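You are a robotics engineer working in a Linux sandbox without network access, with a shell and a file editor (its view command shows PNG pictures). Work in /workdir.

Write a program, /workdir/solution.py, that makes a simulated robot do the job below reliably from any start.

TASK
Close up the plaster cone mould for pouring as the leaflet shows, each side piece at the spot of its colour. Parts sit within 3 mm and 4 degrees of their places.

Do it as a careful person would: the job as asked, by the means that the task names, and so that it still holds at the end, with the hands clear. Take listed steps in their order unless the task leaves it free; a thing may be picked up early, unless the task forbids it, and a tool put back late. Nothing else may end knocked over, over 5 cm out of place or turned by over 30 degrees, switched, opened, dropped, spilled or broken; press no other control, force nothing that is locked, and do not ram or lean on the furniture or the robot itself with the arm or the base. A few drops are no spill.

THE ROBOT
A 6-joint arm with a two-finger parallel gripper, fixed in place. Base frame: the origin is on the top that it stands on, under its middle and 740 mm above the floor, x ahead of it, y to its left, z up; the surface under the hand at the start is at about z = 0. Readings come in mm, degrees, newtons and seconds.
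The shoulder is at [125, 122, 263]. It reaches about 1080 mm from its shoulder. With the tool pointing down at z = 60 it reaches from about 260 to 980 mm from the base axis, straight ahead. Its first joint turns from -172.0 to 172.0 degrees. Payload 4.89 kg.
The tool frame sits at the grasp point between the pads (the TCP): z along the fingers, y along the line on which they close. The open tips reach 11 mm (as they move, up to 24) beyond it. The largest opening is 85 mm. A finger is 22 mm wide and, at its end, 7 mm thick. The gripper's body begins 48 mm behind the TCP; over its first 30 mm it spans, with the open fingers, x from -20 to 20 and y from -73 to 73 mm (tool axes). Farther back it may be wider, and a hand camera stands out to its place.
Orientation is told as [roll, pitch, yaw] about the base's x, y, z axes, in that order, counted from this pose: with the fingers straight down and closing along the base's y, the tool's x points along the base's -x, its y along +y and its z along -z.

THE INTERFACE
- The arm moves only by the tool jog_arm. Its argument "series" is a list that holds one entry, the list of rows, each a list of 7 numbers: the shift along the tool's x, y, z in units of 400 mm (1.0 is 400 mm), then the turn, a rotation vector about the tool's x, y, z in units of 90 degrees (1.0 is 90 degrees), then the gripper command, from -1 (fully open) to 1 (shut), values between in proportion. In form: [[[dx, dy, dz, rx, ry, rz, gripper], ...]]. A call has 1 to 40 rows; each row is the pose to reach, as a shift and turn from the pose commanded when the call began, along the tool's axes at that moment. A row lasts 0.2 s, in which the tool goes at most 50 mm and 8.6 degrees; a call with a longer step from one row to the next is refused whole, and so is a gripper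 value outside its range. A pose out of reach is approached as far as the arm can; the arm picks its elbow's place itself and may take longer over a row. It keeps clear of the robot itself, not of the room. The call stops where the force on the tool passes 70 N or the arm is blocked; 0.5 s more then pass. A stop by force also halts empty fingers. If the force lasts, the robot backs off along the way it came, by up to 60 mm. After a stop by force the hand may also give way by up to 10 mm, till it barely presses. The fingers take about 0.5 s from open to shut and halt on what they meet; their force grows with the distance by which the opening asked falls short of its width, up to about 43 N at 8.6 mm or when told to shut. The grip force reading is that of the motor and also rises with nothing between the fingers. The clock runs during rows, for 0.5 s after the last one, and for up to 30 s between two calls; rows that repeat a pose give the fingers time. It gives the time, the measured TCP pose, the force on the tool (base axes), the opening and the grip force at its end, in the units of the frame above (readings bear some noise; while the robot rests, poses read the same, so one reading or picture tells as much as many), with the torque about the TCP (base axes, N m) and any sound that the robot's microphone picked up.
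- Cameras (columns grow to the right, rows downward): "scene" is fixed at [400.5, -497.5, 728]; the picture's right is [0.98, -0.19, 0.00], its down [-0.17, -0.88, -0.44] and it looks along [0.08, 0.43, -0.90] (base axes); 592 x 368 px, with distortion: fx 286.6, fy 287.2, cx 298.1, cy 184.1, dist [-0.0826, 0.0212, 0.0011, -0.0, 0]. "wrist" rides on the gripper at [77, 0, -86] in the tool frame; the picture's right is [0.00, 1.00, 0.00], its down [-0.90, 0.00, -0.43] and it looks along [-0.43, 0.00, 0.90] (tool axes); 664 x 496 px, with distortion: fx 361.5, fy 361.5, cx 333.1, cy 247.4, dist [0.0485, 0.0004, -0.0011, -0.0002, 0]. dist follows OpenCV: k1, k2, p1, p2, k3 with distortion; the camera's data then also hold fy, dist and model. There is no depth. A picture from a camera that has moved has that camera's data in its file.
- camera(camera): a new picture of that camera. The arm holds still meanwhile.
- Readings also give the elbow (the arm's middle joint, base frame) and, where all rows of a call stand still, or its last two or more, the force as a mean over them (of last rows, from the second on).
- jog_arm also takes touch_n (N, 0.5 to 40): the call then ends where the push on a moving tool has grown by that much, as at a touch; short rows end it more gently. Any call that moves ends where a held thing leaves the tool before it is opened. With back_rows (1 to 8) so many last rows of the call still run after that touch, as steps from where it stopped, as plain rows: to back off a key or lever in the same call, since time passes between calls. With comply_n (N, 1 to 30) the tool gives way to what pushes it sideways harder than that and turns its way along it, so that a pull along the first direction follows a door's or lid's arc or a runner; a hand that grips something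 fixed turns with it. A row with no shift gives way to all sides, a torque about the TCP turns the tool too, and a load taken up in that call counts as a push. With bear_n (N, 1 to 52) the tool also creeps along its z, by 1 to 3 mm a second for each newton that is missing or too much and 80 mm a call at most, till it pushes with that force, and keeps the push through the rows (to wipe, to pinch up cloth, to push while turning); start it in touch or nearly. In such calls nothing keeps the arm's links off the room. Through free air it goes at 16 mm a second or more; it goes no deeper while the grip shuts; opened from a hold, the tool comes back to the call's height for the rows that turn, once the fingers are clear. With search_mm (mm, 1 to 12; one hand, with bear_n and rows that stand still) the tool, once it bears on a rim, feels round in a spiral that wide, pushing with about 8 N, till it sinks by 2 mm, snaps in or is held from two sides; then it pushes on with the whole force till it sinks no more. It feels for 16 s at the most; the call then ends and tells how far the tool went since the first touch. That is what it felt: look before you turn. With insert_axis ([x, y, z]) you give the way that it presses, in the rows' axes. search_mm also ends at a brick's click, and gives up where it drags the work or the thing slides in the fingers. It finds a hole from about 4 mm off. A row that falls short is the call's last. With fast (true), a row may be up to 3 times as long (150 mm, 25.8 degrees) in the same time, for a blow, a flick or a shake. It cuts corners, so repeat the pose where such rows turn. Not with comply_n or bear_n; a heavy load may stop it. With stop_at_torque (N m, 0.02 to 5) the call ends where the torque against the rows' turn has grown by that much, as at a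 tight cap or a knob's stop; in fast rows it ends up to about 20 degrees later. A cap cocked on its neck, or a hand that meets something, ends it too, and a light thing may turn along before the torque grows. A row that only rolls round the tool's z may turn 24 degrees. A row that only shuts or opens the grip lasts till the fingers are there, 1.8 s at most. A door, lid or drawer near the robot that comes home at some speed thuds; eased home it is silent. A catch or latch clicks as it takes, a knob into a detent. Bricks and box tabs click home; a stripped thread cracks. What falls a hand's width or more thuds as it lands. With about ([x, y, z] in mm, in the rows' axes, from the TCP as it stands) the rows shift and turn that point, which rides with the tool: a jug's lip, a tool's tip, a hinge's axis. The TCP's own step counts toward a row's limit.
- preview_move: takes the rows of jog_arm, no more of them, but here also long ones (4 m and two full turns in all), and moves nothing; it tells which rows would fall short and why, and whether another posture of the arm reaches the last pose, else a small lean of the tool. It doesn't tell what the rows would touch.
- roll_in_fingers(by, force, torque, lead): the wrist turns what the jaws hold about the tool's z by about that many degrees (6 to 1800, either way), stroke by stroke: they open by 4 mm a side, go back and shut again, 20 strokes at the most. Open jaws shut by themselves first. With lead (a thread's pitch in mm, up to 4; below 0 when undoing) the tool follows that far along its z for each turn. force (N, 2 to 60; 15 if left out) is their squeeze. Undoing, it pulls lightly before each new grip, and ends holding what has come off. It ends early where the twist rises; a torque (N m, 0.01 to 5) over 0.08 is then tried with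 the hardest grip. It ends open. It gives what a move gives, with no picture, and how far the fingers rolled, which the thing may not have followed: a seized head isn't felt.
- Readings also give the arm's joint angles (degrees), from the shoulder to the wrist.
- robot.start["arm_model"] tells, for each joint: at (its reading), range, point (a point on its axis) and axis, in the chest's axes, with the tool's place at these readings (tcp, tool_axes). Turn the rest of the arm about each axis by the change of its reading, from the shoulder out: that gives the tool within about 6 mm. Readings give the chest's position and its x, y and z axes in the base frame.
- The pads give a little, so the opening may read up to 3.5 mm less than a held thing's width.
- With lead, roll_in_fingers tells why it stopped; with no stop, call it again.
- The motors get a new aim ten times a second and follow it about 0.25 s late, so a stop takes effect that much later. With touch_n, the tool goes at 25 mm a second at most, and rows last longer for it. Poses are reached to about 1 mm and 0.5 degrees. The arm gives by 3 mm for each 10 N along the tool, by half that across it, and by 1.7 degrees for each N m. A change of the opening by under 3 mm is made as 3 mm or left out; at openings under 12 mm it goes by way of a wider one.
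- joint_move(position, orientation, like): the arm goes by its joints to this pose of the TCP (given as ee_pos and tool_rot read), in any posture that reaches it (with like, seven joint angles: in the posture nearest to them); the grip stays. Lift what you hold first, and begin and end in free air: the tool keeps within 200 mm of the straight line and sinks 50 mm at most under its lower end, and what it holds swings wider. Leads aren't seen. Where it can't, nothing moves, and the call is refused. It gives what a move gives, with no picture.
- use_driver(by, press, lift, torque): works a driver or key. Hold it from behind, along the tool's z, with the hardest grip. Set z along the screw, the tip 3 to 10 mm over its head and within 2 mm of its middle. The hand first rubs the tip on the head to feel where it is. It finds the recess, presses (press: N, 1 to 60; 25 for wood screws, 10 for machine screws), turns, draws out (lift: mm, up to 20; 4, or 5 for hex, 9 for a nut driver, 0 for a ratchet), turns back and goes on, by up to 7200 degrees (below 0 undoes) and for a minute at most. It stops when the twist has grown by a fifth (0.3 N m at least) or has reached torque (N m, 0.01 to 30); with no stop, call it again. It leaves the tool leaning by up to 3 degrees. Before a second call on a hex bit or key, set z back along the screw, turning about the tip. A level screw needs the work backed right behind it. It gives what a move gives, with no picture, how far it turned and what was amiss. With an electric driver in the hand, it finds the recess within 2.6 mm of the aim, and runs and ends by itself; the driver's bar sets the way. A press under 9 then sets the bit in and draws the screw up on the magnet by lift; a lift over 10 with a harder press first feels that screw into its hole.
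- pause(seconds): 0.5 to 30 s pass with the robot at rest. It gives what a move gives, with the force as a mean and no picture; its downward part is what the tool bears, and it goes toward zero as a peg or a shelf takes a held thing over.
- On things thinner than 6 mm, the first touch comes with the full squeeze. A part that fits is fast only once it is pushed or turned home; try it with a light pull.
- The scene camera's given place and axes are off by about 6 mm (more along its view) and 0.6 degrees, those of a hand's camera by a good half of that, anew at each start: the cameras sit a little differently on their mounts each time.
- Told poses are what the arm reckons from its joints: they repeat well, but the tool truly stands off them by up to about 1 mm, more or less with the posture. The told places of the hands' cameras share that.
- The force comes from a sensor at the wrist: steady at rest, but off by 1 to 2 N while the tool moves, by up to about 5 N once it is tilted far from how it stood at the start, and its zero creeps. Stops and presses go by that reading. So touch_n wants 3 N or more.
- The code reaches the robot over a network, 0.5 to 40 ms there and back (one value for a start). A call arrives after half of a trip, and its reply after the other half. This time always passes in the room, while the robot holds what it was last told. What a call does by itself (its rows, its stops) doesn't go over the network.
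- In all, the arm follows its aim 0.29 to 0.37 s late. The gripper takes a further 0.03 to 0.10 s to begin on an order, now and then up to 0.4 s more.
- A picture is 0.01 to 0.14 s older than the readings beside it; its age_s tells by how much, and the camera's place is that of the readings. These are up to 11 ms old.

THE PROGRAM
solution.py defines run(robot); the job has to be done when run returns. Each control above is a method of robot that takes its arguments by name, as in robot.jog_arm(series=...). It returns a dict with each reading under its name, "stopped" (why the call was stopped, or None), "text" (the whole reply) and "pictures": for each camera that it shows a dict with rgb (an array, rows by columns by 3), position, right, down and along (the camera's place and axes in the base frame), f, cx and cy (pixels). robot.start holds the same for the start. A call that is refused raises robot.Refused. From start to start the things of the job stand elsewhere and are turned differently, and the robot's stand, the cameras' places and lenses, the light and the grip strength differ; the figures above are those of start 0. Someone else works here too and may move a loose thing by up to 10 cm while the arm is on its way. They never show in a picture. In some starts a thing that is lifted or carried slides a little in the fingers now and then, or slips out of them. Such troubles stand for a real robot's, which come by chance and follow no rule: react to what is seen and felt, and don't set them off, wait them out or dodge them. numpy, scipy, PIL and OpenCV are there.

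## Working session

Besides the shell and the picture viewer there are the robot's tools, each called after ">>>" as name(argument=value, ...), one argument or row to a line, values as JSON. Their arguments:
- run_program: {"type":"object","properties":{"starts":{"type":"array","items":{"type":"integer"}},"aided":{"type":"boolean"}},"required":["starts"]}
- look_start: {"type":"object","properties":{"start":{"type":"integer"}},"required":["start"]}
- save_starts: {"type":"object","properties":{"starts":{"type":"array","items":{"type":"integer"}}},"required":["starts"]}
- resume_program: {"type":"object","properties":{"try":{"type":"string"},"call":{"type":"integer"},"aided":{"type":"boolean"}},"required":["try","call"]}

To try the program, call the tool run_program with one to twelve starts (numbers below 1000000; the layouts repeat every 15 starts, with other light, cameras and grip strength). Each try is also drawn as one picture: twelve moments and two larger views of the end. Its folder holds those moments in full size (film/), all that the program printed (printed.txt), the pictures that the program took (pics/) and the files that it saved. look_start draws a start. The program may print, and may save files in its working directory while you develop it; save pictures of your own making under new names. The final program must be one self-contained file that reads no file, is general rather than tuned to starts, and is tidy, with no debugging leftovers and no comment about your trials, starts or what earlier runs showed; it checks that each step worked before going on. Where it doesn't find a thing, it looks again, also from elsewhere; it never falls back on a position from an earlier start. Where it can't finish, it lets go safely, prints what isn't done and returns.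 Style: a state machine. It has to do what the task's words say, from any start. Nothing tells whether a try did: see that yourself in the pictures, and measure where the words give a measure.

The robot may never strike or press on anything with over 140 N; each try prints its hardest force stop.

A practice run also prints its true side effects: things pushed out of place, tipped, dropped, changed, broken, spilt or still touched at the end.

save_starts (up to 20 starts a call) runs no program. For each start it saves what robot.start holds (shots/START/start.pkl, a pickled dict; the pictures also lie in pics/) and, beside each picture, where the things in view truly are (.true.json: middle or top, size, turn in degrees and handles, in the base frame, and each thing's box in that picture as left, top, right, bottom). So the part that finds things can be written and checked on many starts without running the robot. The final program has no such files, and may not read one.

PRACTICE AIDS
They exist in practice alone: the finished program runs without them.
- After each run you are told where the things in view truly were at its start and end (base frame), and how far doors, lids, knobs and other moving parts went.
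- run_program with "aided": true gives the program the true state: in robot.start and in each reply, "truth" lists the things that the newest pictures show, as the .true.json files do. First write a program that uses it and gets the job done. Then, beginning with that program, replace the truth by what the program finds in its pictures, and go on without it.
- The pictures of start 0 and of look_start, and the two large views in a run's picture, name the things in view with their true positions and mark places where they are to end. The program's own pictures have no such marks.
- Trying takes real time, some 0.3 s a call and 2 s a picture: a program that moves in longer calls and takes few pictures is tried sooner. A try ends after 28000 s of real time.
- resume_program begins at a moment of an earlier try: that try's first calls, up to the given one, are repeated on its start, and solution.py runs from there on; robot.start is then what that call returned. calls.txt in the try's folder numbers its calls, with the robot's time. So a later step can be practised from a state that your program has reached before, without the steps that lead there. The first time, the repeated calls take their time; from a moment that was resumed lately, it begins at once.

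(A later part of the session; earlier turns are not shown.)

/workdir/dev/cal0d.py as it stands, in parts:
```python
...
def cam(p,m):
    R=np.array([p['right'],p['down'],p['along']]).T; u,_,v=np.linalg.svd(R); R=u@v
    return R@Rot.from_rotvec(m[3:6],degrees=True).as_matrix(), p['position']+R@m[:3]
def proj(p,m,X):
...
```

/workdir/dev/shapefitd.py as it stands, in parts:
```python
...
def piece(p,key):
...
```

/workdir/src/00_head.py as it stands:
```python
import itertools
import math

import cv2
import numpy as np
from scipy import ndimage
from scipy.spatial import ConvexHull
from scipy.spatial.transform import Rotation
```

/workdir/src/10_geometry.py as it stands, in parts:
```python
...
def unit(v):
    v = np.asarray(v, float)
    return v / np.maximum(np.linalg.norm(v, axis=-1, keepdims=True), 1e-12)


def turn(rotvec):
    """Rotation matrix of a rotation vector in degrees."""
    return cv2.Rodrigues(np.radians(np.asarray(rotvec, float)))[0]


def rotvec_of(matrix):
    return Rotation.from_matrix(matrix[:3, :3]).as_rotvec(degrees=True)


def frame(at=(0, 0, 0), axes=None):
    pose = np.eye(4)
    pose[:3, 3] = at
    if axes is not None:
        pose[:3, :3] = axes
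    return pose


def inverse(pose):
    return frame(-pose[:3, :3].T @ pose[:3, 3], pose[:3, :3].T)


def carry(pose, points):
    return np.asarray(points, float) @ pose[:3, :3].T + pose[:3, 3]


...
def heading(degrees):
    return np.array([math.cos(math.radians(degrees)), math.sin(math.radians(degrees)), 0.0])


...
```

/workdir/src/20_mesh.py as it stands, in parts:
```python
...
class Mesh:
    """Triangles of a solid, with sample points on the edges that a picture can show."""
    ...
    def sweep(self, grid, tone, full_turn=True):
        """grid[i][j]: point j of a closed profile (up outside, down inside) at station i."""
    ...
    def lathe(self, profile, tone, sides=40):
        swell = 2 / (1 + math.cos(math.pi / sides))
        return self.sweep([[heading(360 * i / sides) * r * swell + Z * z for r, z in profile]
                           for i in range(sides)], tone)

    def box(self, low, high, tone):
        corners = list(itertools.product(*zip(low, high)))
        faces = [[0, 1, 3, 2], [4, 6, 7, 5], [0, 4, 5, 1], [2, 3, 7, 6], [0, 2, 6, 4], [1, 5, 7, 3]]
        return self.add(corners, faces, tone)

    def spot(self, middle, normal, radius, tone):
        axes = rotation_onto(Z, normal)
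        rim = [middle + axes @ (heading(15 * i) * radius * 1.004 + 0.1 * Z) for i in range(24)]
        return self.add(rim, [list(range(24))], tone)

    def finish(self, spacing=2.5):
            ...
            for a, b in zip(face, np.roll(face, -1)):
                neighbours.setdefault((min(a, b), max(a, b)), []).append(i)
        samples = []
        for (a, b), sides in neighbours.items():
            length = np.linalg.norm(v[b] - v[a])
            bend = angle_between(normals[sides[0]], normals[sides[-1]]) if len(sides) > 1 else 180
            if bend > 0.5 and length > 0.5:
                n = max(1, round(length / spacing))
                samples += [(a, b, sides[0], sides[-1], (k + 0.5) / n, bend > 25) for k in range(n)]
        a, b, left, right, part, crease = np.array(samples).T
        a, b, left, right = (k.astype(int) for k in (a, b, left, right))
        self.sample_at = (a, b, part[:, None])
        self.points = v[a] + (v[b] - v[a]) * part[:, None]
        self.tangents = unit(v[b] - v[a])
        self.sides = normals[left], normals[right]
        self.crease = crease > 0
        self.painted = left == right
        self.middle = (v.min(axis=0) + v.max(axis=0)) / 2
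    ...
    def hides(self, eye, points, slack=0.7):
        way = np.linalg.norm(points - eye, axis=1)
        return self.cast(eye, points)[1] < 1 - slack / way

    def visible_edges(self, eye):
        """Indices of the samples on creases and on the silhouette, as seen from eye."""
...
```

View /workdir/dev/img/leaf.png

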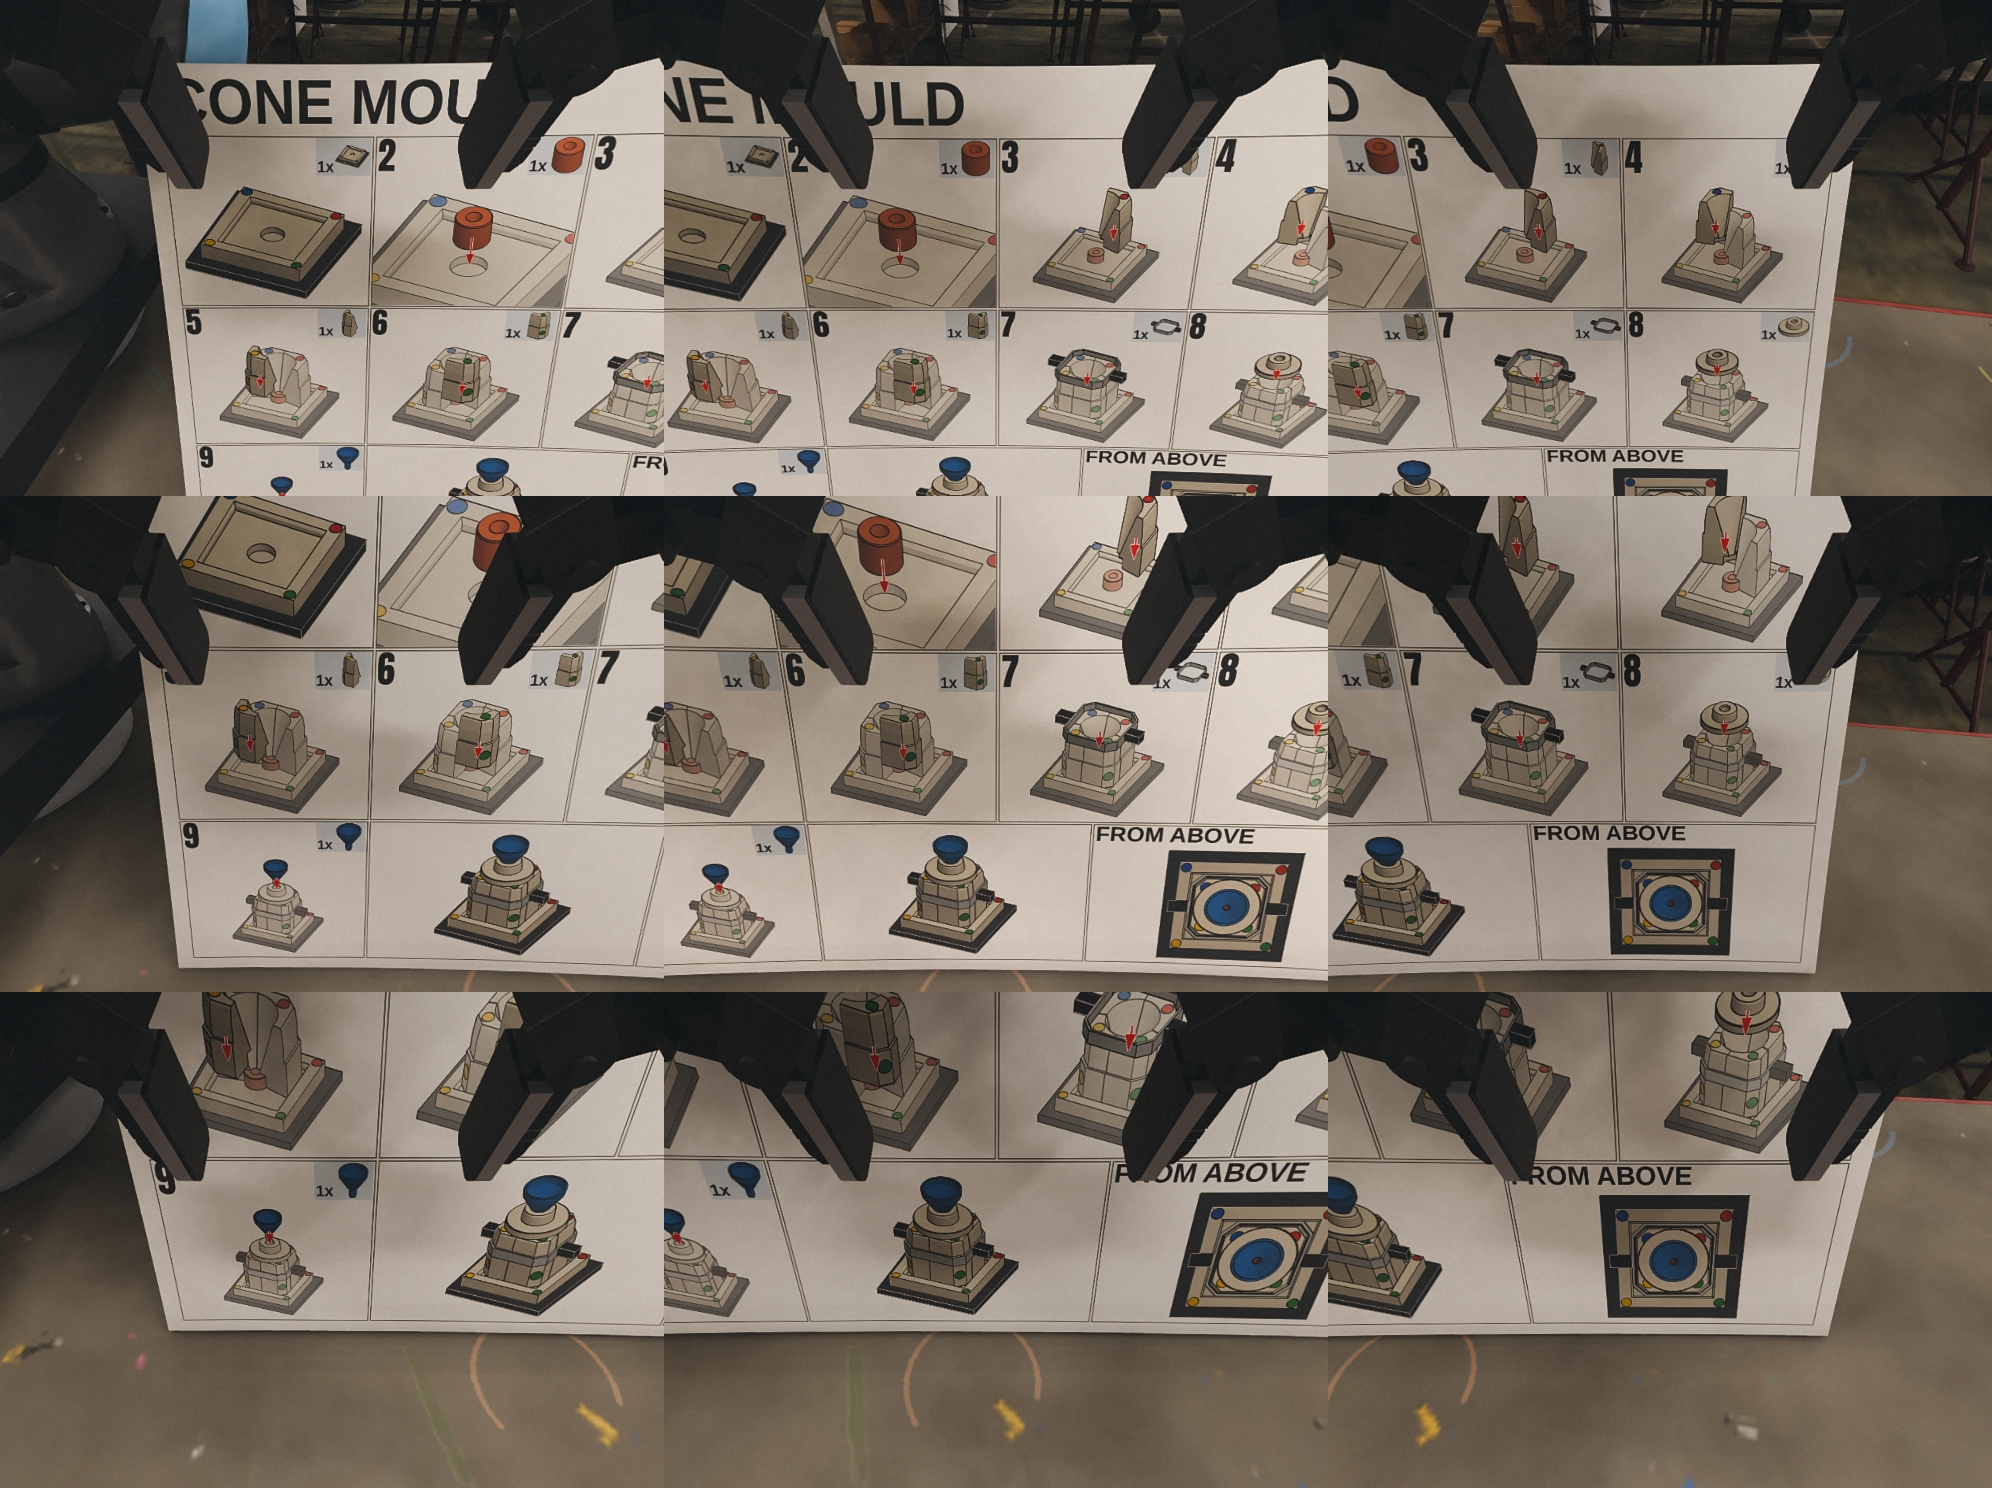

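View /workdir/dev/img/m_scene0.png

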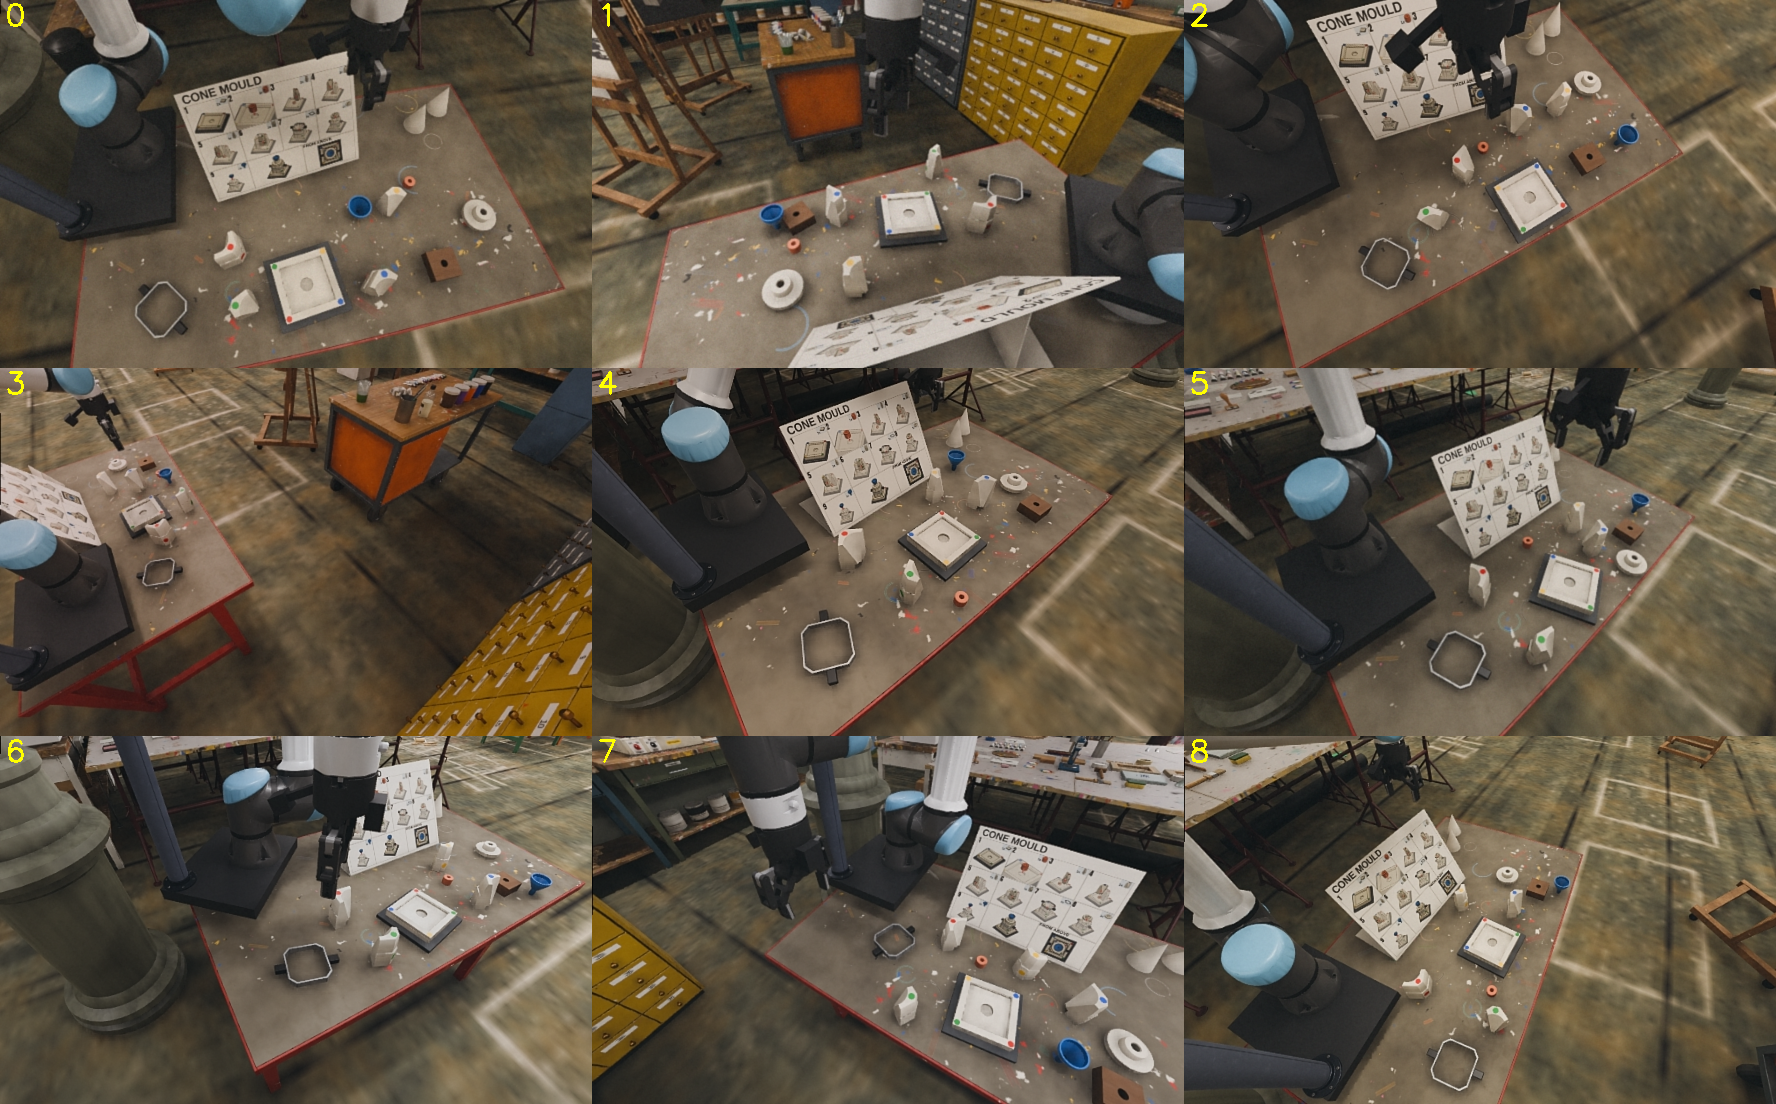

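View /workdir/dev/img/p_red.png

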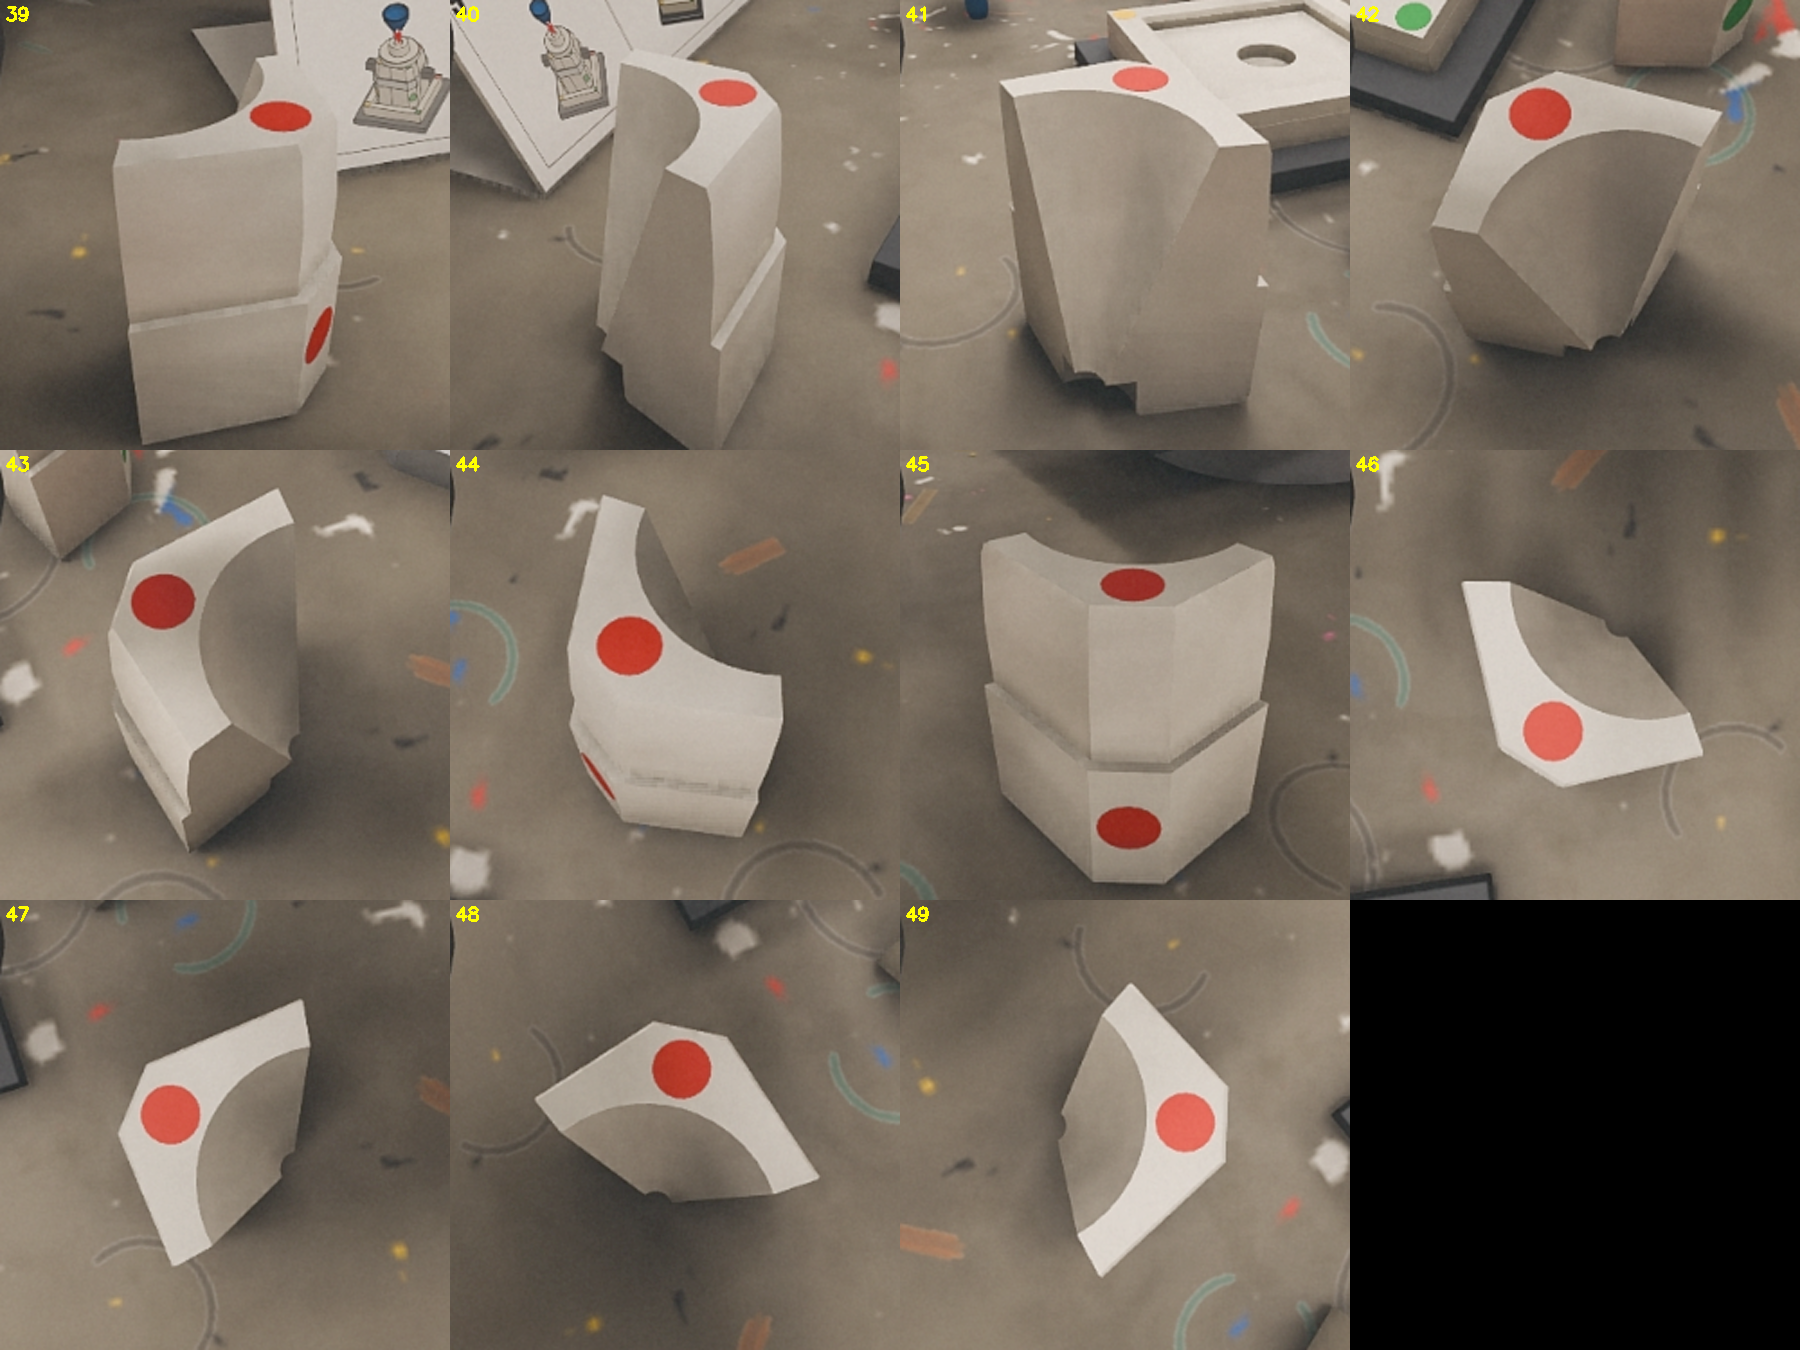

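```bash
cd /workdir && python - <<'E'
import pickle,cv2,numpy as np,json,glob
S=pickle.load(open('runs/006_start13/shots.pkl','rb'))
t=[(255*(S[i]['pic']['rgb'][:,:,::-1]/255.)**.5).astype(np.uint8) for i in (14,16,18,19,21,22)]
print([S[i]['w'] for i in (14,16,18,19,21,22)])
cv2.imwrite('dev/img/z.png',np.vstack([np.hstack(t[:3]),np.hstack(t[3:])]))
import math
for k in range(15):
    s=pickle.load(open(f'shots/{k}/start.pkl','rb'))
    th={}
    for f in glob.glob(f'shots/{k}/pics/*.true.json'):
        for t in json.load(open(f))['things']: th[t['name']]=t
    L=th.get('leaflet')
    c=np.array(L['centre'][:2]); a=math.radians(L['yaw']); u=np.array([math.cos(a),math.sin(a)]); v=np.array([-u[1],u[0]])
    cor=c-210*u+54*v-[60,0]
    print(k,s['ee_pos'],s['tool_rot'],'q1',s['joint angles'][0],'leaf',L['centre'][:2],L['yaw'],'corner',round(np.hypot(*cor)),round(math.degrees(math.atan2(cor[1],cor[0]))),len(th),[n for n in th if 'mould' not in n])
E
```

```text
[85.1, 51.3, 34.1, 25.3, 8.4, 0.0]
0 [588.2, -132.0, 336.9] [0.0, 0.0, 0.0] q1 -28.3 leaf [437.0, -30.0] 8.0 corner 162 -2 11 ['pouring funnel', 'leaflet', 'plaster cone cast']
1 [550.1, 115.1, 351.9] [0.0, 0.0, -0.1] q1 -2.2 leaf [385.0, 317.0] 38.0 corner 263 61 11 ['pouring funnel', 'leaflet', 'drilled block']
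2 [496.6, -301.2, 308.5] [0.0, 0.0, 0.0] q1 -49.2 leaf [481.0, -34.0] -9.0 corner 228 13 11 ['pouring funnel', 'leaflet', 'drilled block']
3 [339.7, 346.3, 299.4] [-0.1, 0.0, 0.0] q1 33.6 leaf [-20.0, 434.0] 96.0 corner 246 117 11 ['pouring funnel', 'leaflet', 'drilled block']
4 [758.1, 61.3, 155.3] [0.0, 0.0, 0.0] q1 -6.0 leaf [438.0, -44.0] 6.0 corner 164 -4 11 ['pouring funnel', 'plaster cone cast', 'leaflet']
5 [476.4, -282.8, 344.6] [0.0, 0.0, 0.0] q1 -49.6 leaf [528.0, -41.0] 1.0 corner 257 2 10 ['pouring funnel', 'leaflet']Traceback (most recent call last):
  File "<stdin>", line 13, in <module>
TypeError: 'NoneType' object is not subscriptable
```

View /workdir/dev/img/z.png

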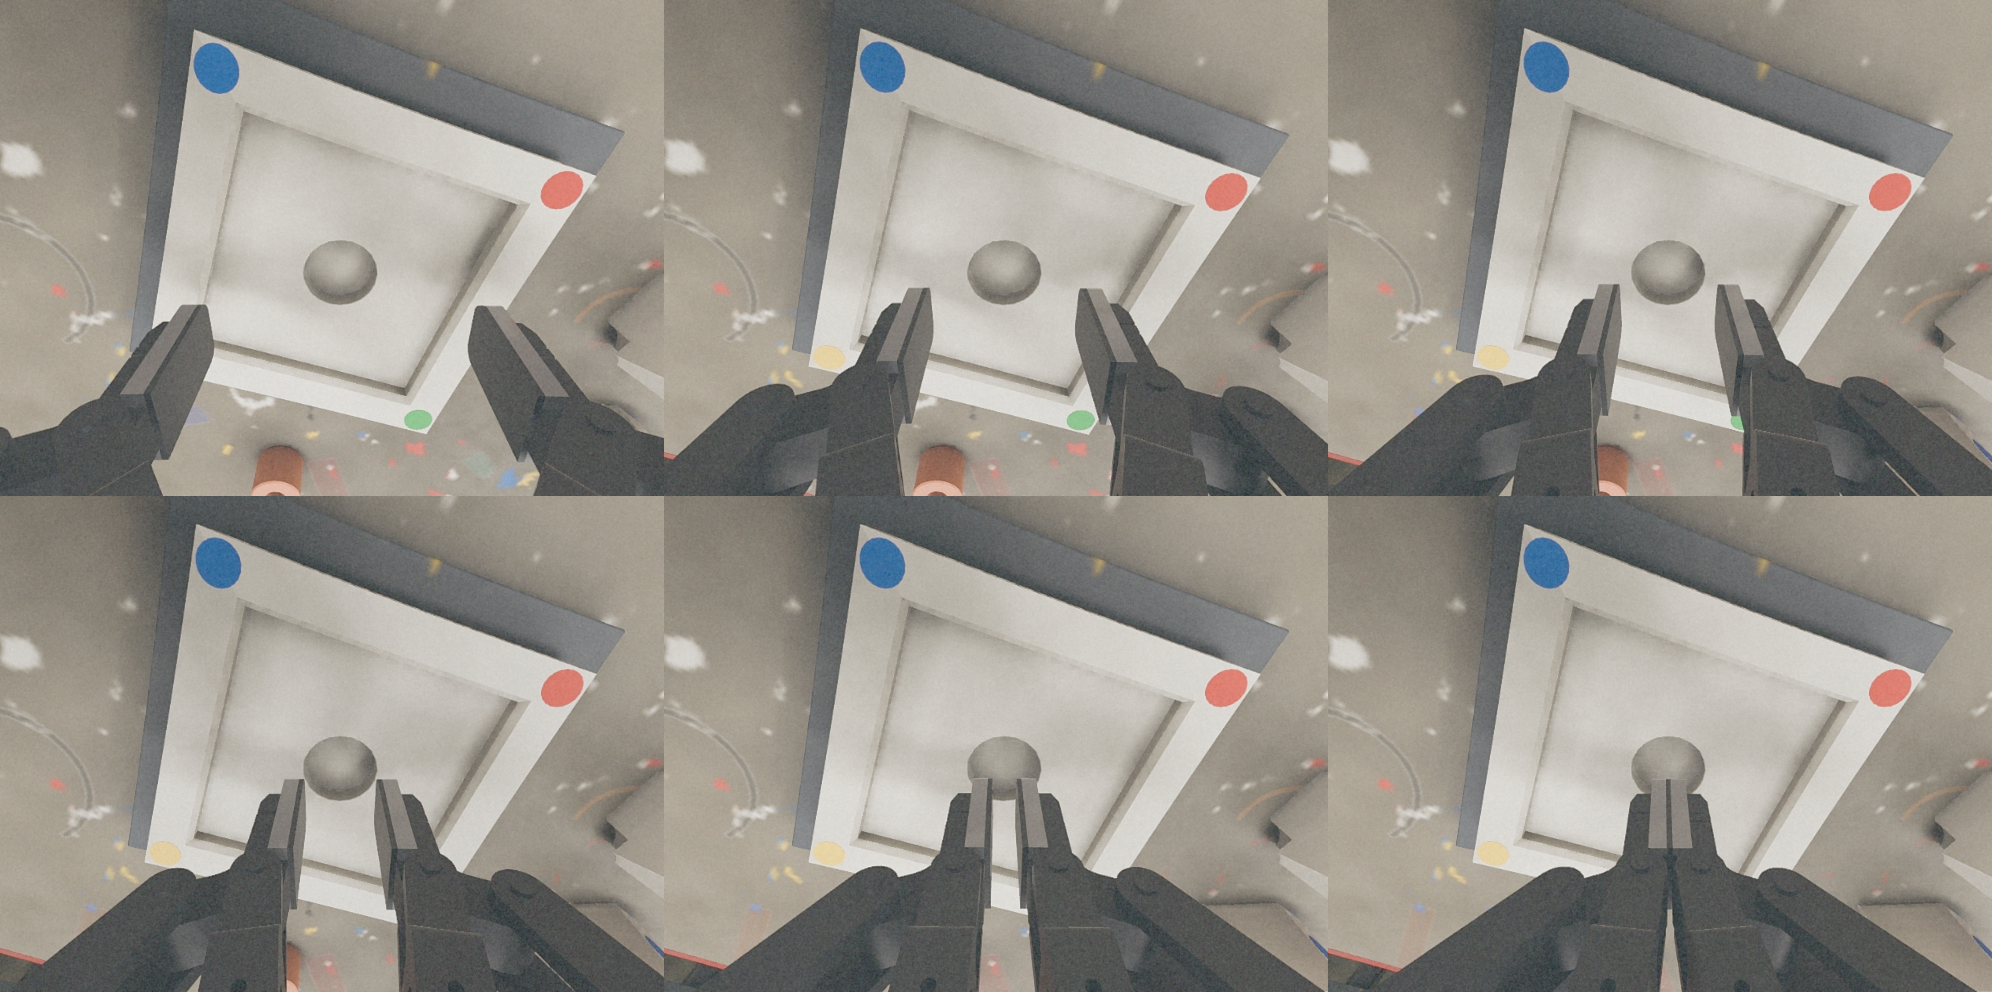

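```bash
cd /workdir && cat > src/30_things.py <<'E'
# ---------------------------------------------------------------- the things on the table

WHITE, RED, BLUE, YELLOW, GREEN, SALMON, DARK, GREY, BROWN = range(9)
SPOT_ORDER = (RED, BLUE, YELLOW, GREEN)             # anticlockwise round the foot
SECTORS = (-14, 96, 192, 264, 346)                  # where the side pieces part, degrees
DIRECTIONS = unit([heading(a) * math.cos(math.radians(e)) + Z * math.sin(math.radians(e))
                   for a in range(0, 360, 15) for e in range(-90, 91, 15)])


def octagon(half, z):
    short = half * (1.2 * math.sqrt(2) - 1)
    return [turn(Z * 90 * q) @ corner for q in range(4) for corner in ([half, short, z], [short, half, z])]


def cone_radius(z):
    """Radius of the cavity at height z of a side piece."""
    return 6.5 + (z - 16.5) * 0.3516


def foot_mesh():
    mesh = Mesh().box((-84.7, -84.7, 0), (84.7, 84.7, 14), DARK)
    rim = [(68, 14), (68, 36), (53, 36), (50.8, 33), (50.8, 28)]
    mesh.sweep([[[half * x, half * y, z] for half, z in rim]
                for x, y in ((1, -1), (1, 1), (-1, 1), (-1, -1))], WHITE)
    mesh.lathe([(66, 27), (66, 28), (15.5, 28), (15.5, 20), (0.1, 20), (0.1, 15)], WHITE)
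    for q, tone in enumerate(SPOT_ORDER):
        mesh.spot(heading(45 + 90 * q) * 85 + Z * 36, Z, 6.75, tone)
    return mesh


def piece_mesh(q):
    first, last = (math.radians(a - 90 * q) for a in SECTORS[q:q + 2])
    gap, steps = 0.35, np.arange(13) / 4
    outer, inner = [], []
    for z, half, radius in ((0, 48, 15.9), (3, 50, 15.9), (16.49, 50, 15.9), (16.5, 50, 0), (50, 50, 0),
                            (50.01, 47, 0), (79.5, 47, 0), (95, 44.35, 0)):
        radius = radius or cone_radius(z)
        corners = np.array([[half, half * math.tan(first) + gap, z], *octagon(half, z)[:2],
                            [half / math.tan(last) + gap, half, z]])
        outer.append(np.stack([np.interp(steps, range(4), c) for c in corners.T], axis=1))
        angles = np.degrees(np.linspace(first + gap / radius, last - gap / radius, 13))
        inner.append([heading(a) * radius + Z * z for a in angles])
    grid = np.array(outer + inner[::-1]).transpose(1, 0, 2) @ turn(Z * 90 * q).T
    outward = heading(45 + 90 * q)
    return (Mesh().sweep(grid, WHITE, full_turn=False)
            .spot(outward * 43.65 + Z * 95, Z, 7.45, SPOT_ORDER[q])
            .spot(outward * 60 + Z * 28, outward, 9, SPOT_ORDER[q]))


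def hoop_mesh():
    wall = [octagon(50.9, 0), octagon(50.9, 18), octagon(47.7, 18), octagon(47.7, 0)]
    return (Mesh().sweep(np.array(wall).transpose(1, 0, 2), GREY)
            .box((50.9, -8, 1.5), (77.7, 8, 18), DARK).box((-77.7, -8, 1.5), (-50.9, 8, 18), DARK))


def insert_mesh():
    return Mesh().lathe([(15, 0), (15, 24), (6.3, 24), (1, 8), (1, 0)], SALMON)


def cover_mesh():
    return Mesh().lathe([(30, 0), (31, 6), (44, 6), (44, 17), (43, 18), (22, 18), (22, 35), (21, 36),
                         (10, 36), (8.5, 34), (8.5, 0)], WHITE)


def funnel_mesh():
    return Mesh().lathe([(6.2, 0), (7.9, 6), (7.9, 22), (11.3, 24), (28, 52), (29, 62), (25.9, 62),
                         (25.6, 51.5), (4.4, 23), (4.4, 0)], BLUE)


def block_mesh():
    return Mesh().box((-35, -35, 0), (35, 35, 32), BROWN)


def cast_mesh():
    return Mesh().lathe([(33.5, 0), (0.5, 97), (0.1, 97), (0.1, 0)], WHITE)


def leaflet_mesh():
    board = [(-96, 5), (-94, 3.8), (56, 263.8), (54, 265)]
    return Mesh().sweep([[[x, y, z] for y, z in board] for x in (-210, 210)], WHITE, full_turn=False)


class Thing:
    """A rigid thing: its shape, its pose once it has been seen and, for a part of the mould,
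    its seat in the foot's frame. period is the least turn about z that leaves it alike."""

    def __init__(self, name, mesh, period, seat=None, spacing=2.5, unseen=()):
        self.name, self.mesh, self.period = name, mesh.finish(spacing), period
        self.seat = None if seat is None else frame(Z * seat)
        self.pose = None
        self.corners = np.vstack([mesh.vertices, np.reshape(unseen, (-1, 3))])
        self.corners = self.corners[ConvexHull(self.corners).vertices]
        self.support = (self.corners @ DIRECTIONS.T).max(axis=0)

    @property
    def middle(self):
        return carry(self.pose, self.mesh.middle)

    def distance(self, points):
        """How far points are from its convex hull, at least."""
        return (carry(inverse(self.pose), points) @ DIRECTIONS.T - self.support).max(axis=-1)


E
cat > src/40_hand.py <<'E'
# ---------------------------------------------------------------- the shape of the hand

FULL_OPENING = 85.1


def tip_reach(opening):
    """How far the fingertips stand beyond the TCP."""
    return math.sqrt(57.5 ** 2 - (opening / 2 - 5.7) ** 2) - 33.2


@functools.lru_cache(maxsize=None)
def finger_mesh(opening):
    """The fingers as they hide things from the camera, with a little to spare."""
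    mesh, half, tip = Mesh(), opening / 2, tip_reach(opening)
    for side in (1, -1):
        for wide, low, high, back, front in ((12.5, half - 1, half + 9, tip - 40, tip + 1.5),
                                             (11, half + 7, half + 19, tip - 50, tip - 6),
                                             (21, half - 3, half + 24, -70, tip - 36),
                                             (21, min(half - 3, 8), 80, -70, tip - 48)):
            low, high = sorted((side * low, side * high))
            mesh.box((-wide, low, back), (wide, high, front), DARK)
    return mesh.finish(50)


def hand_balls(opening):
    """Balls (x, y, z, radius) in the tool frame that cover fingers, gripper and camera."""
    half, tip = opening / 2, tip_reach(opening)
    balls = [(0, 0, -100, 42), (0, 0, -140, 45), (0, 0, -190, 48), (0, 0, -242, 62),
             (85, 0, -108, 38), (45, 0, -115, 30), (0, 0, -70, 25)]
    for side in (1, -1):
        balls += [(x, side * (half + 4), tip - back, 4) for x in (-7, 0, 7) for back in (4, 12, 22, 32)]
        balls += [(0, side * (half + 11), tip - back, 8) for back in (16, 28)]
        balls += [(x, side * (half + 11), tip - 48, 12) for x in (-8, 8)]
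        balls += [(0, side * (half / 2 + 32), -58, 21), (0, side * 28, -68, 22)]
    return np.array(balls, float)


E
cat > src/50_view.py <<'E'
# ---------------------------------------------------------------- pictures

class Camera:
    """The wrist camera: its lens, and where it sits on the tool."""

    def __init__(self, picture, tool):
        self.focal = np.array([picture["f"], picture.get("fy", picture["f"])])
        self.centre = np.array([picture["cx"], picture["cy"]])
        self.size = np.array(picture["rgb"].shape[1::-1])
        matrix = np.array([[self.focal[0], 0, self.centre[0]], [0, self.focal[1], self.centre[1]], [0, 0, 1]])
        self.maps = cv2.initUndistortRectifyMap(matrix, np.array(picture.get("dist", np.zeros(5)), float), None,
                                                matrix, tuple(map(int, self.size)), cv2.CV_32FC1)
        self.whole = np.all([(m >= 1) & (m <= n - 2) for m, n in zip(self.maps, self.size)], axis=0)
        self.told_mount = inverse(tool) @ frame(picture["position"], self.axes_of(picture))
        self.mount = self.told_mount.copy()

    @staticmethod
    def axes_of(picture):
        axes = np.array([picture["right"], picture["down"], picture["along"]]).T
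        return Rotation.from_matrix(axes).as_matrix()


class View:
    """One picture, freed of distortion, with the pose of the tool that took it."""

    def __init__(self, camera, picture, position, opening):
        self.camera = camera
        self.tool = frame(position, Camera.axes_of(picture) @ camera.told_mount[:3, :3].T)
        self.fingers = finger_mesh(round(min(max(opening, 0), 85)))
        self.rgb = cv2.remap(picture["rgb"], *camera.maps, cv2.INTER_CUBIC, borderMode=cv2.BORDER_REPLICATE)
        self.smooth = np.sqrt(cv2.GaussianBlur(self.rgb.astype(np.float32), (0, 0), 0.7) * 128 + 1000)

    @property
    def pose(self):
        return self.tool @ self.camera.mount

    @property
    def eye(self):
        return self.pose[:3, 3]

    def project(self, points):
        local = carry(inverse(self.pose), points)
        return local[..., :2] / np.maximum(local[..., 2:], 1) * self.camera.focal + self.camera.centre

    def on_level(self, pixels, z):
        """The points at height z that these pixels show."""
        flat = (np.asarray(pixels, float) - self.camera.centre) / self.camera.focal
        rays = np.concatenate([flat, np.ones_like(flat[..., :1])], axis=-1) @ self.pose[:3, :3].T
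        return self.eye + rays * (z - self.eye[2]) / np.minimum(rays[..., 2:], -1e-3)

    def pixel_size(self, point):
        return max(carry(inverse(self.pose), point)[2], 1) / self.camera.focal[0]

    def shows(self, points, others=()):
        """Which points are in the picture and hidden neither by the fingers nor by other things."""
        pixels = self.project(points)
        shown = ((pixels > 4) & (pixels < self.camera.size - 5)).all(axis=1)
        shown[shown] = self.camera.whole[tuple(pixels[shown].round().astype(int).T[::-1])]
        for mesh, pose in [(self.fingers, self.tool)] + [(t.mesh, t.pose) for t in others]:
            eye, local = carry(inverse(pose), self.eye), carry(inverse(pose), points)
            aside = np.linalg.norm(np.cross(unit(local - eye), mesh.middle - eye), axis=1)
            behind = shown & (aside < mesh.radius)
            if behind.any():
                shown[behind] = ~mesh.hides(eye, local[behind])
        return shown

    def edges_across(self, pixels, normals, reach):
        """For each pixel, the offsets and strengths of the four clearest edges that cross its
        normal within reach."""
        steps = np.arange(-reach - 1, reach + 1.01, 0.5)
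        along = normals[:, ::-1] * (-1, 1)
        profile = 0
        for aside in (-2, -1, 0, 1, 2):
            at = (pixels + aside * along)[:, None] + steps[:, None] * normals[:, None]
            profile = profile + cv2.remap(self.smooth, at.astype(np.float32), None, cv2.INTER_LINEAR,
                                          borderMode=cv2.BORDER_REPLICATE) / 5
        slope = np.linalg.norm(profile[:, 2:] - profile[:, :-2], axis=2)
        before, here, after = slope[:, :-2], slope[:, 1:-1], slope[:, 2:]
        offsets = steps[2:-2] + 0.25 * (before - after) / np.minimum(before - 2 * here + after, -1e-6)
        strengths = np.where((here >= before) & (here > after), here, 0)
        best = np.argsort(-strengths, axis=1)[:, :4]
        return np.take_along_axis(offsets, best, 1), np.take_along_axis(strengths, best, 1)


class Outline:
    """The edges of a thing that one view should show, as pixels with their normals."""

    def __init__(self, view, mesh, pose, others=()):
        edges = mesh.visible_edges(carry(inverse(pose), view.eye))
        shown = view.shows(carry(pose, mesh.points[edges]), others)
        self.share = shown.mean() if len(edges) else 0.0
        self.edges = edges[shown]
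        self.points = carry(pose, mesh.points[self.edges])
        self.pixels = view.project(self.points)
        along = view.project(self.points + mesh.tangents[self.edges] @ pose[:3, :3].T) - self.pixels
        self.normals = unit(along)[:, ::-1] * (-1, 1)
        self.lengths = np.minimum(np.linalg.norm(along, axis=1) * mesh.lengths[self.edges], 8)


# ---------------------------------------------------------------- fitting shapes to pictures

ON_TABLE = (30, 30, 0.6, 0.15, 0.15, 30)            # how free a pose is: mm along, degrees about x, y, z
LOOSE = (6, 6, 6, 8, 8, 8)
MOUNT_PLAY = (4, 4, 4, 0.5, 0.5, 0.5)


def nudged(pose, pivot, step):
    """The pose after a turn by step[3:] about pivot and a shift by step[:3]."""
    return frame(pivot + step[:3], turn(step[3:])) @ frame(-pivot) @ pose


def fit(mesh, pose, views, play, reaches=(6, 4, 3, 2, 2), others=(), calibrate=False):
    """Moves a mesh from pose till its edges lie on those in the views, and returns the new pose.
    With calibrate, the camera's mount is fitted along with it."""
    camera = views[0].camera
    stiffness = np.diag(1 / np.array(play + (MOUNT_PLAY if calibrate else (1e-4,) * 6)) ** 2)
    moved = np.zeros(12)
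    for reach in reaches:
        pivot = carry(pose, mesh.middle)
        rows, offsets, weights = [], [], []
        for view in views:
            outline = Outline(view, mesh, pose, others)
            if len(outline.edges) < 5:
                continue
            offset, strength = view.edges_across(outline.pixels, outline.normals, reach)
            local = carry(inverse(view.pose), outline.points)
            across = outline.normals * camera.focal / local[:, 2:]
            pull = np.c_[across, -(across * local[:, :2]).sum(axis=1) / local[:, 2]]
            pull_base = pull @ view.pose[:3, :3].T
            rows.append(np.c_[pull_base, np.radians(np.cross(outline.points - pivot, pull_base)),
                              -pull, -np.radians(np.cross(local, pull))])
            offsets.append(offset)
            weights.append(outline.lengths[:, None] / 4 * strength ** 2 / (strength ** 2 + 8 ** 2))
        if not rows:
            break
        rows, offsets, weights = map(np.vstack, (rows, offsets, weights))
        step = np.zeros(12)
        for width in np.geomspace(0.6, 0.2, 8) * reach:
            errors = offsets - (rows @ step)[:, None]
            trust = weights / (1 + (errors / width) ** 2) ** 2
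            chosen = trust.argmax(axis=1)[:, None]
            trust, target = (np.take_along_axis(a, chosen, 1)[:, 0] for a in (trust, offsets))
            step = np.linalg.solve(rows.T @ (rows * trust[:, None]) + stiffness,
                                   rows.T @ (trust * target) - stiffness @ moved)
        moved += step
        pose = nudged(pose, pivot, step[:6])
        if calibrate:
            camera.mount = camera.mount @ frame(step[6:9], turn(step[9:]))
    return pose


def agreement(mesh, pose, view, others=()):
    """The share of a mesh's expected edges that the view does show, and the share of them that
    isn't hidden."""
    outline = Outline(view, mesh, pose, others)
    if len(outline.edges) < 10:
        return 0.0, 0.0
    offset, strength = view.edges_across(outline.pixels, outline.normals, 2)
    found = (strength ** 2 / (strength ** 2 + 4 ** 2) * (np.abs(offset) < 1)).max(axis=1)
    return float(np.average(found, weights=outline.lengths)), float(outline.share)


E
python - <<'E'
import re
s=open('/workdir/src/20_mesh.py').read()
s=s.replace("samples += [(a, b, sides[0], sides[-1], (k + 0.5) / n, bend > 25) for k in range(n)]","samples += [(a, b, sides[0], sides[-1], (k + 0.5) / n, length / n, bend > 25) for k in range(n)]")
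s=s.replace("a, b, left, right, part, crease = np.array(samples).T","a, b, left, right, part, self.lengths, crease = np.array(samples).T")
open('/workdir/src/20_mesh.py','w').write(s)
s=open('/workdir/src/00_head.py').read()
s=s.replace("import itertools","import functools\nimport itertools")
open('/workdir/src/00_head.py','w').write(s)
E
cat > dev/lib.py <<'E'
import glob,pickle,sys,time,json
for _f in sorted(glob.glob('/workdir/src/*.py')): exec(compile(open(_f).read(),_f,'exec'))
def rpy(r): return Rotation.from_euler('xyz',r,degrees=True).as_matrix()@np.diag([-1.,1,-1])
def draw(view,items,scale=2,others=()):
    im=cv2.resize((255*(view.rgb[:,:,::-1]/255.)**.75).astype(np.uint8),None,fx=scale,fy=scale,interpolation=cv2.INTER_CUBIC)
    for k,(m,p) in enumerate(items):
        o=Outline(view,m,p,others)
        for u in (o.pixels+.5)*scale-.5: cv2.circle(im,(int(u[0]*8),int(u[1]*8)),8,[(255,0,255),(0,255,0),(255,255,0),(0,128,255)][k%4],-1,cv2.LINE_AA,3)
    return im
def grid(t,cols):
    t=list(t)
    while len(t)%cols: t.append(t[0]*0)
    return np.vstack([np.hstack(t[i:i+cols]) for i in range(0,len(t),cols)])
E
cat > dev/t7.py <<'E'
from lib import *
S=pickle.load(open('/workdir/runs/006_start13/shots.pkl','rb'))
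st=pickle.load(open('/workdir/shots/13/start.pkl','rb'))
cam=Camera(st['pictures']['wrist'],frame(st['ee_pos'],rpy(st['tool_rot'])))
print(cam.told_mount.round(3))
V=[View(cam,s['pic'],s['ee'],s['w']) if i!=13 else None for i,s in enumerate(S)]
foot=Thing('foot',foot_mesh(),360)
t=time.time()
p=fit(foot.mesh,frame([271,472,0],turn(Z*101)),V[:6],ON_TABLE,(12,10,8,6,4,3,2,2),calibrate=True)
print(time.time()-t,p[:3,3],rotvec_of(p)); d=inverse(cam.told_mount)@cam.mount; print(d[:3,3],rotvec_of(d))
for v in V[:6]+V[14:]:
    q=fit(foot.mesh,p,[v],(30,30,1.5,.15,.15,30),(3,2,2)); print((q[:3,3]-p[:3,3]).round(2),rotvec_of(q@inverse(p)).round(2),agreement(foot.mesh,q,v))
cv2.imwrite('/workdir/dev/img/z.png',grid([draw(V[i],[(foot.mesh,p)],1.4) for i in (14,18,22,2)],2))
E
cd dev && python t7.py
```

```text
[[-1.0000e-03 -9.0300e-01 -4.3000e-01  7.6250e+01]
 [ 1.0000e+00 -0.0000e+00 -2.0000e-03  2.0000e-01]
 [ 1.0000e-03 -4.3000e-01  9.0300e-01 -8.6233e+01]
 [ 0.0000e+00  0.0000e+00  0.0000e+00  1.0000e+00]]
0.5929265022277832 [2.71377188e+02 4.72584537e+02 3.15438544e-01] [ 4.80301975e-02 -5.50639592e-02  1.01096367e+02]
[-1.46780707  0.35930625  1.52236644] [-0.25567528 -0.39349184  0.08459799]
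[0.1  0.07 0.08] [ 0.06 -0.06  0.  ] (0.7434531111655056, 0.9817833173537871)
[ 0.01  0.04 -0.04] [ 0.05 -0.01 -0.01] (0.7805906955254054, 0.9298804780876494)
[ 0.1   0.05 -0.15] [-0.01 -0.03 -0.02] (0.7756731680193268, 0.9436734693877551)
[-0.08 -0.07 -0.1 ] [-0.   -0.09  0.01] (0.7929090778236153, 0.8575)
[ 0.09 -0.    0.11] [-0.04 -0.01  0.03] (0.7948814394926235, 0.8964552238805971)
[-0.18  0.    0.04] [ 0.02 -0.06 -0.01] (0.8197402348186081, 0.9086021505376344)
[-0.06 -0.08 -0.01] [ 0.05 -0.01 -0.01] (0.7420627228292292, 0.799650043744532)
[-0.08 -0.09  0.01] [-0.01 -0.01 -0.03] (0.7364761926512171, 0.7204797047970479)
[-0.07 -0.06  0.05] [-0.02 -0.03 -0.01] (0.74649597811765, 0.6752767527675276)
[-0.06 -0.06  0.07] [-0.04 -0.04 -0.  ] (0.7526432914703334, 0.6928044280442804)
[-0.06 -0.1   0.01] [-0.03 -0.03 -0.02] (0.7671941022936608, 0.7084870848708487)
[-0.05 -0.11  0.01] [-0.02 -0.04 -0.02] (0.7499718740443593, 0.7075645756457565)
[-0.05 -0.11  0.03] [-0.03 -0.03 -0.02] (0.756919408199708, 0.6964944649446494)
[-0.05 -0.1   0.04] [-0.01 -0.05 -0.02] (0.74867930992117, 0.6771217712177122)
[-0.05 -0.11  0.04] [ 0.02 -0.04 -0.02] (0.7424069092610843, 0.6922365988909427)
[0. 0. 0.] [0. 0. 0.] (0.0, 0.0)
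```

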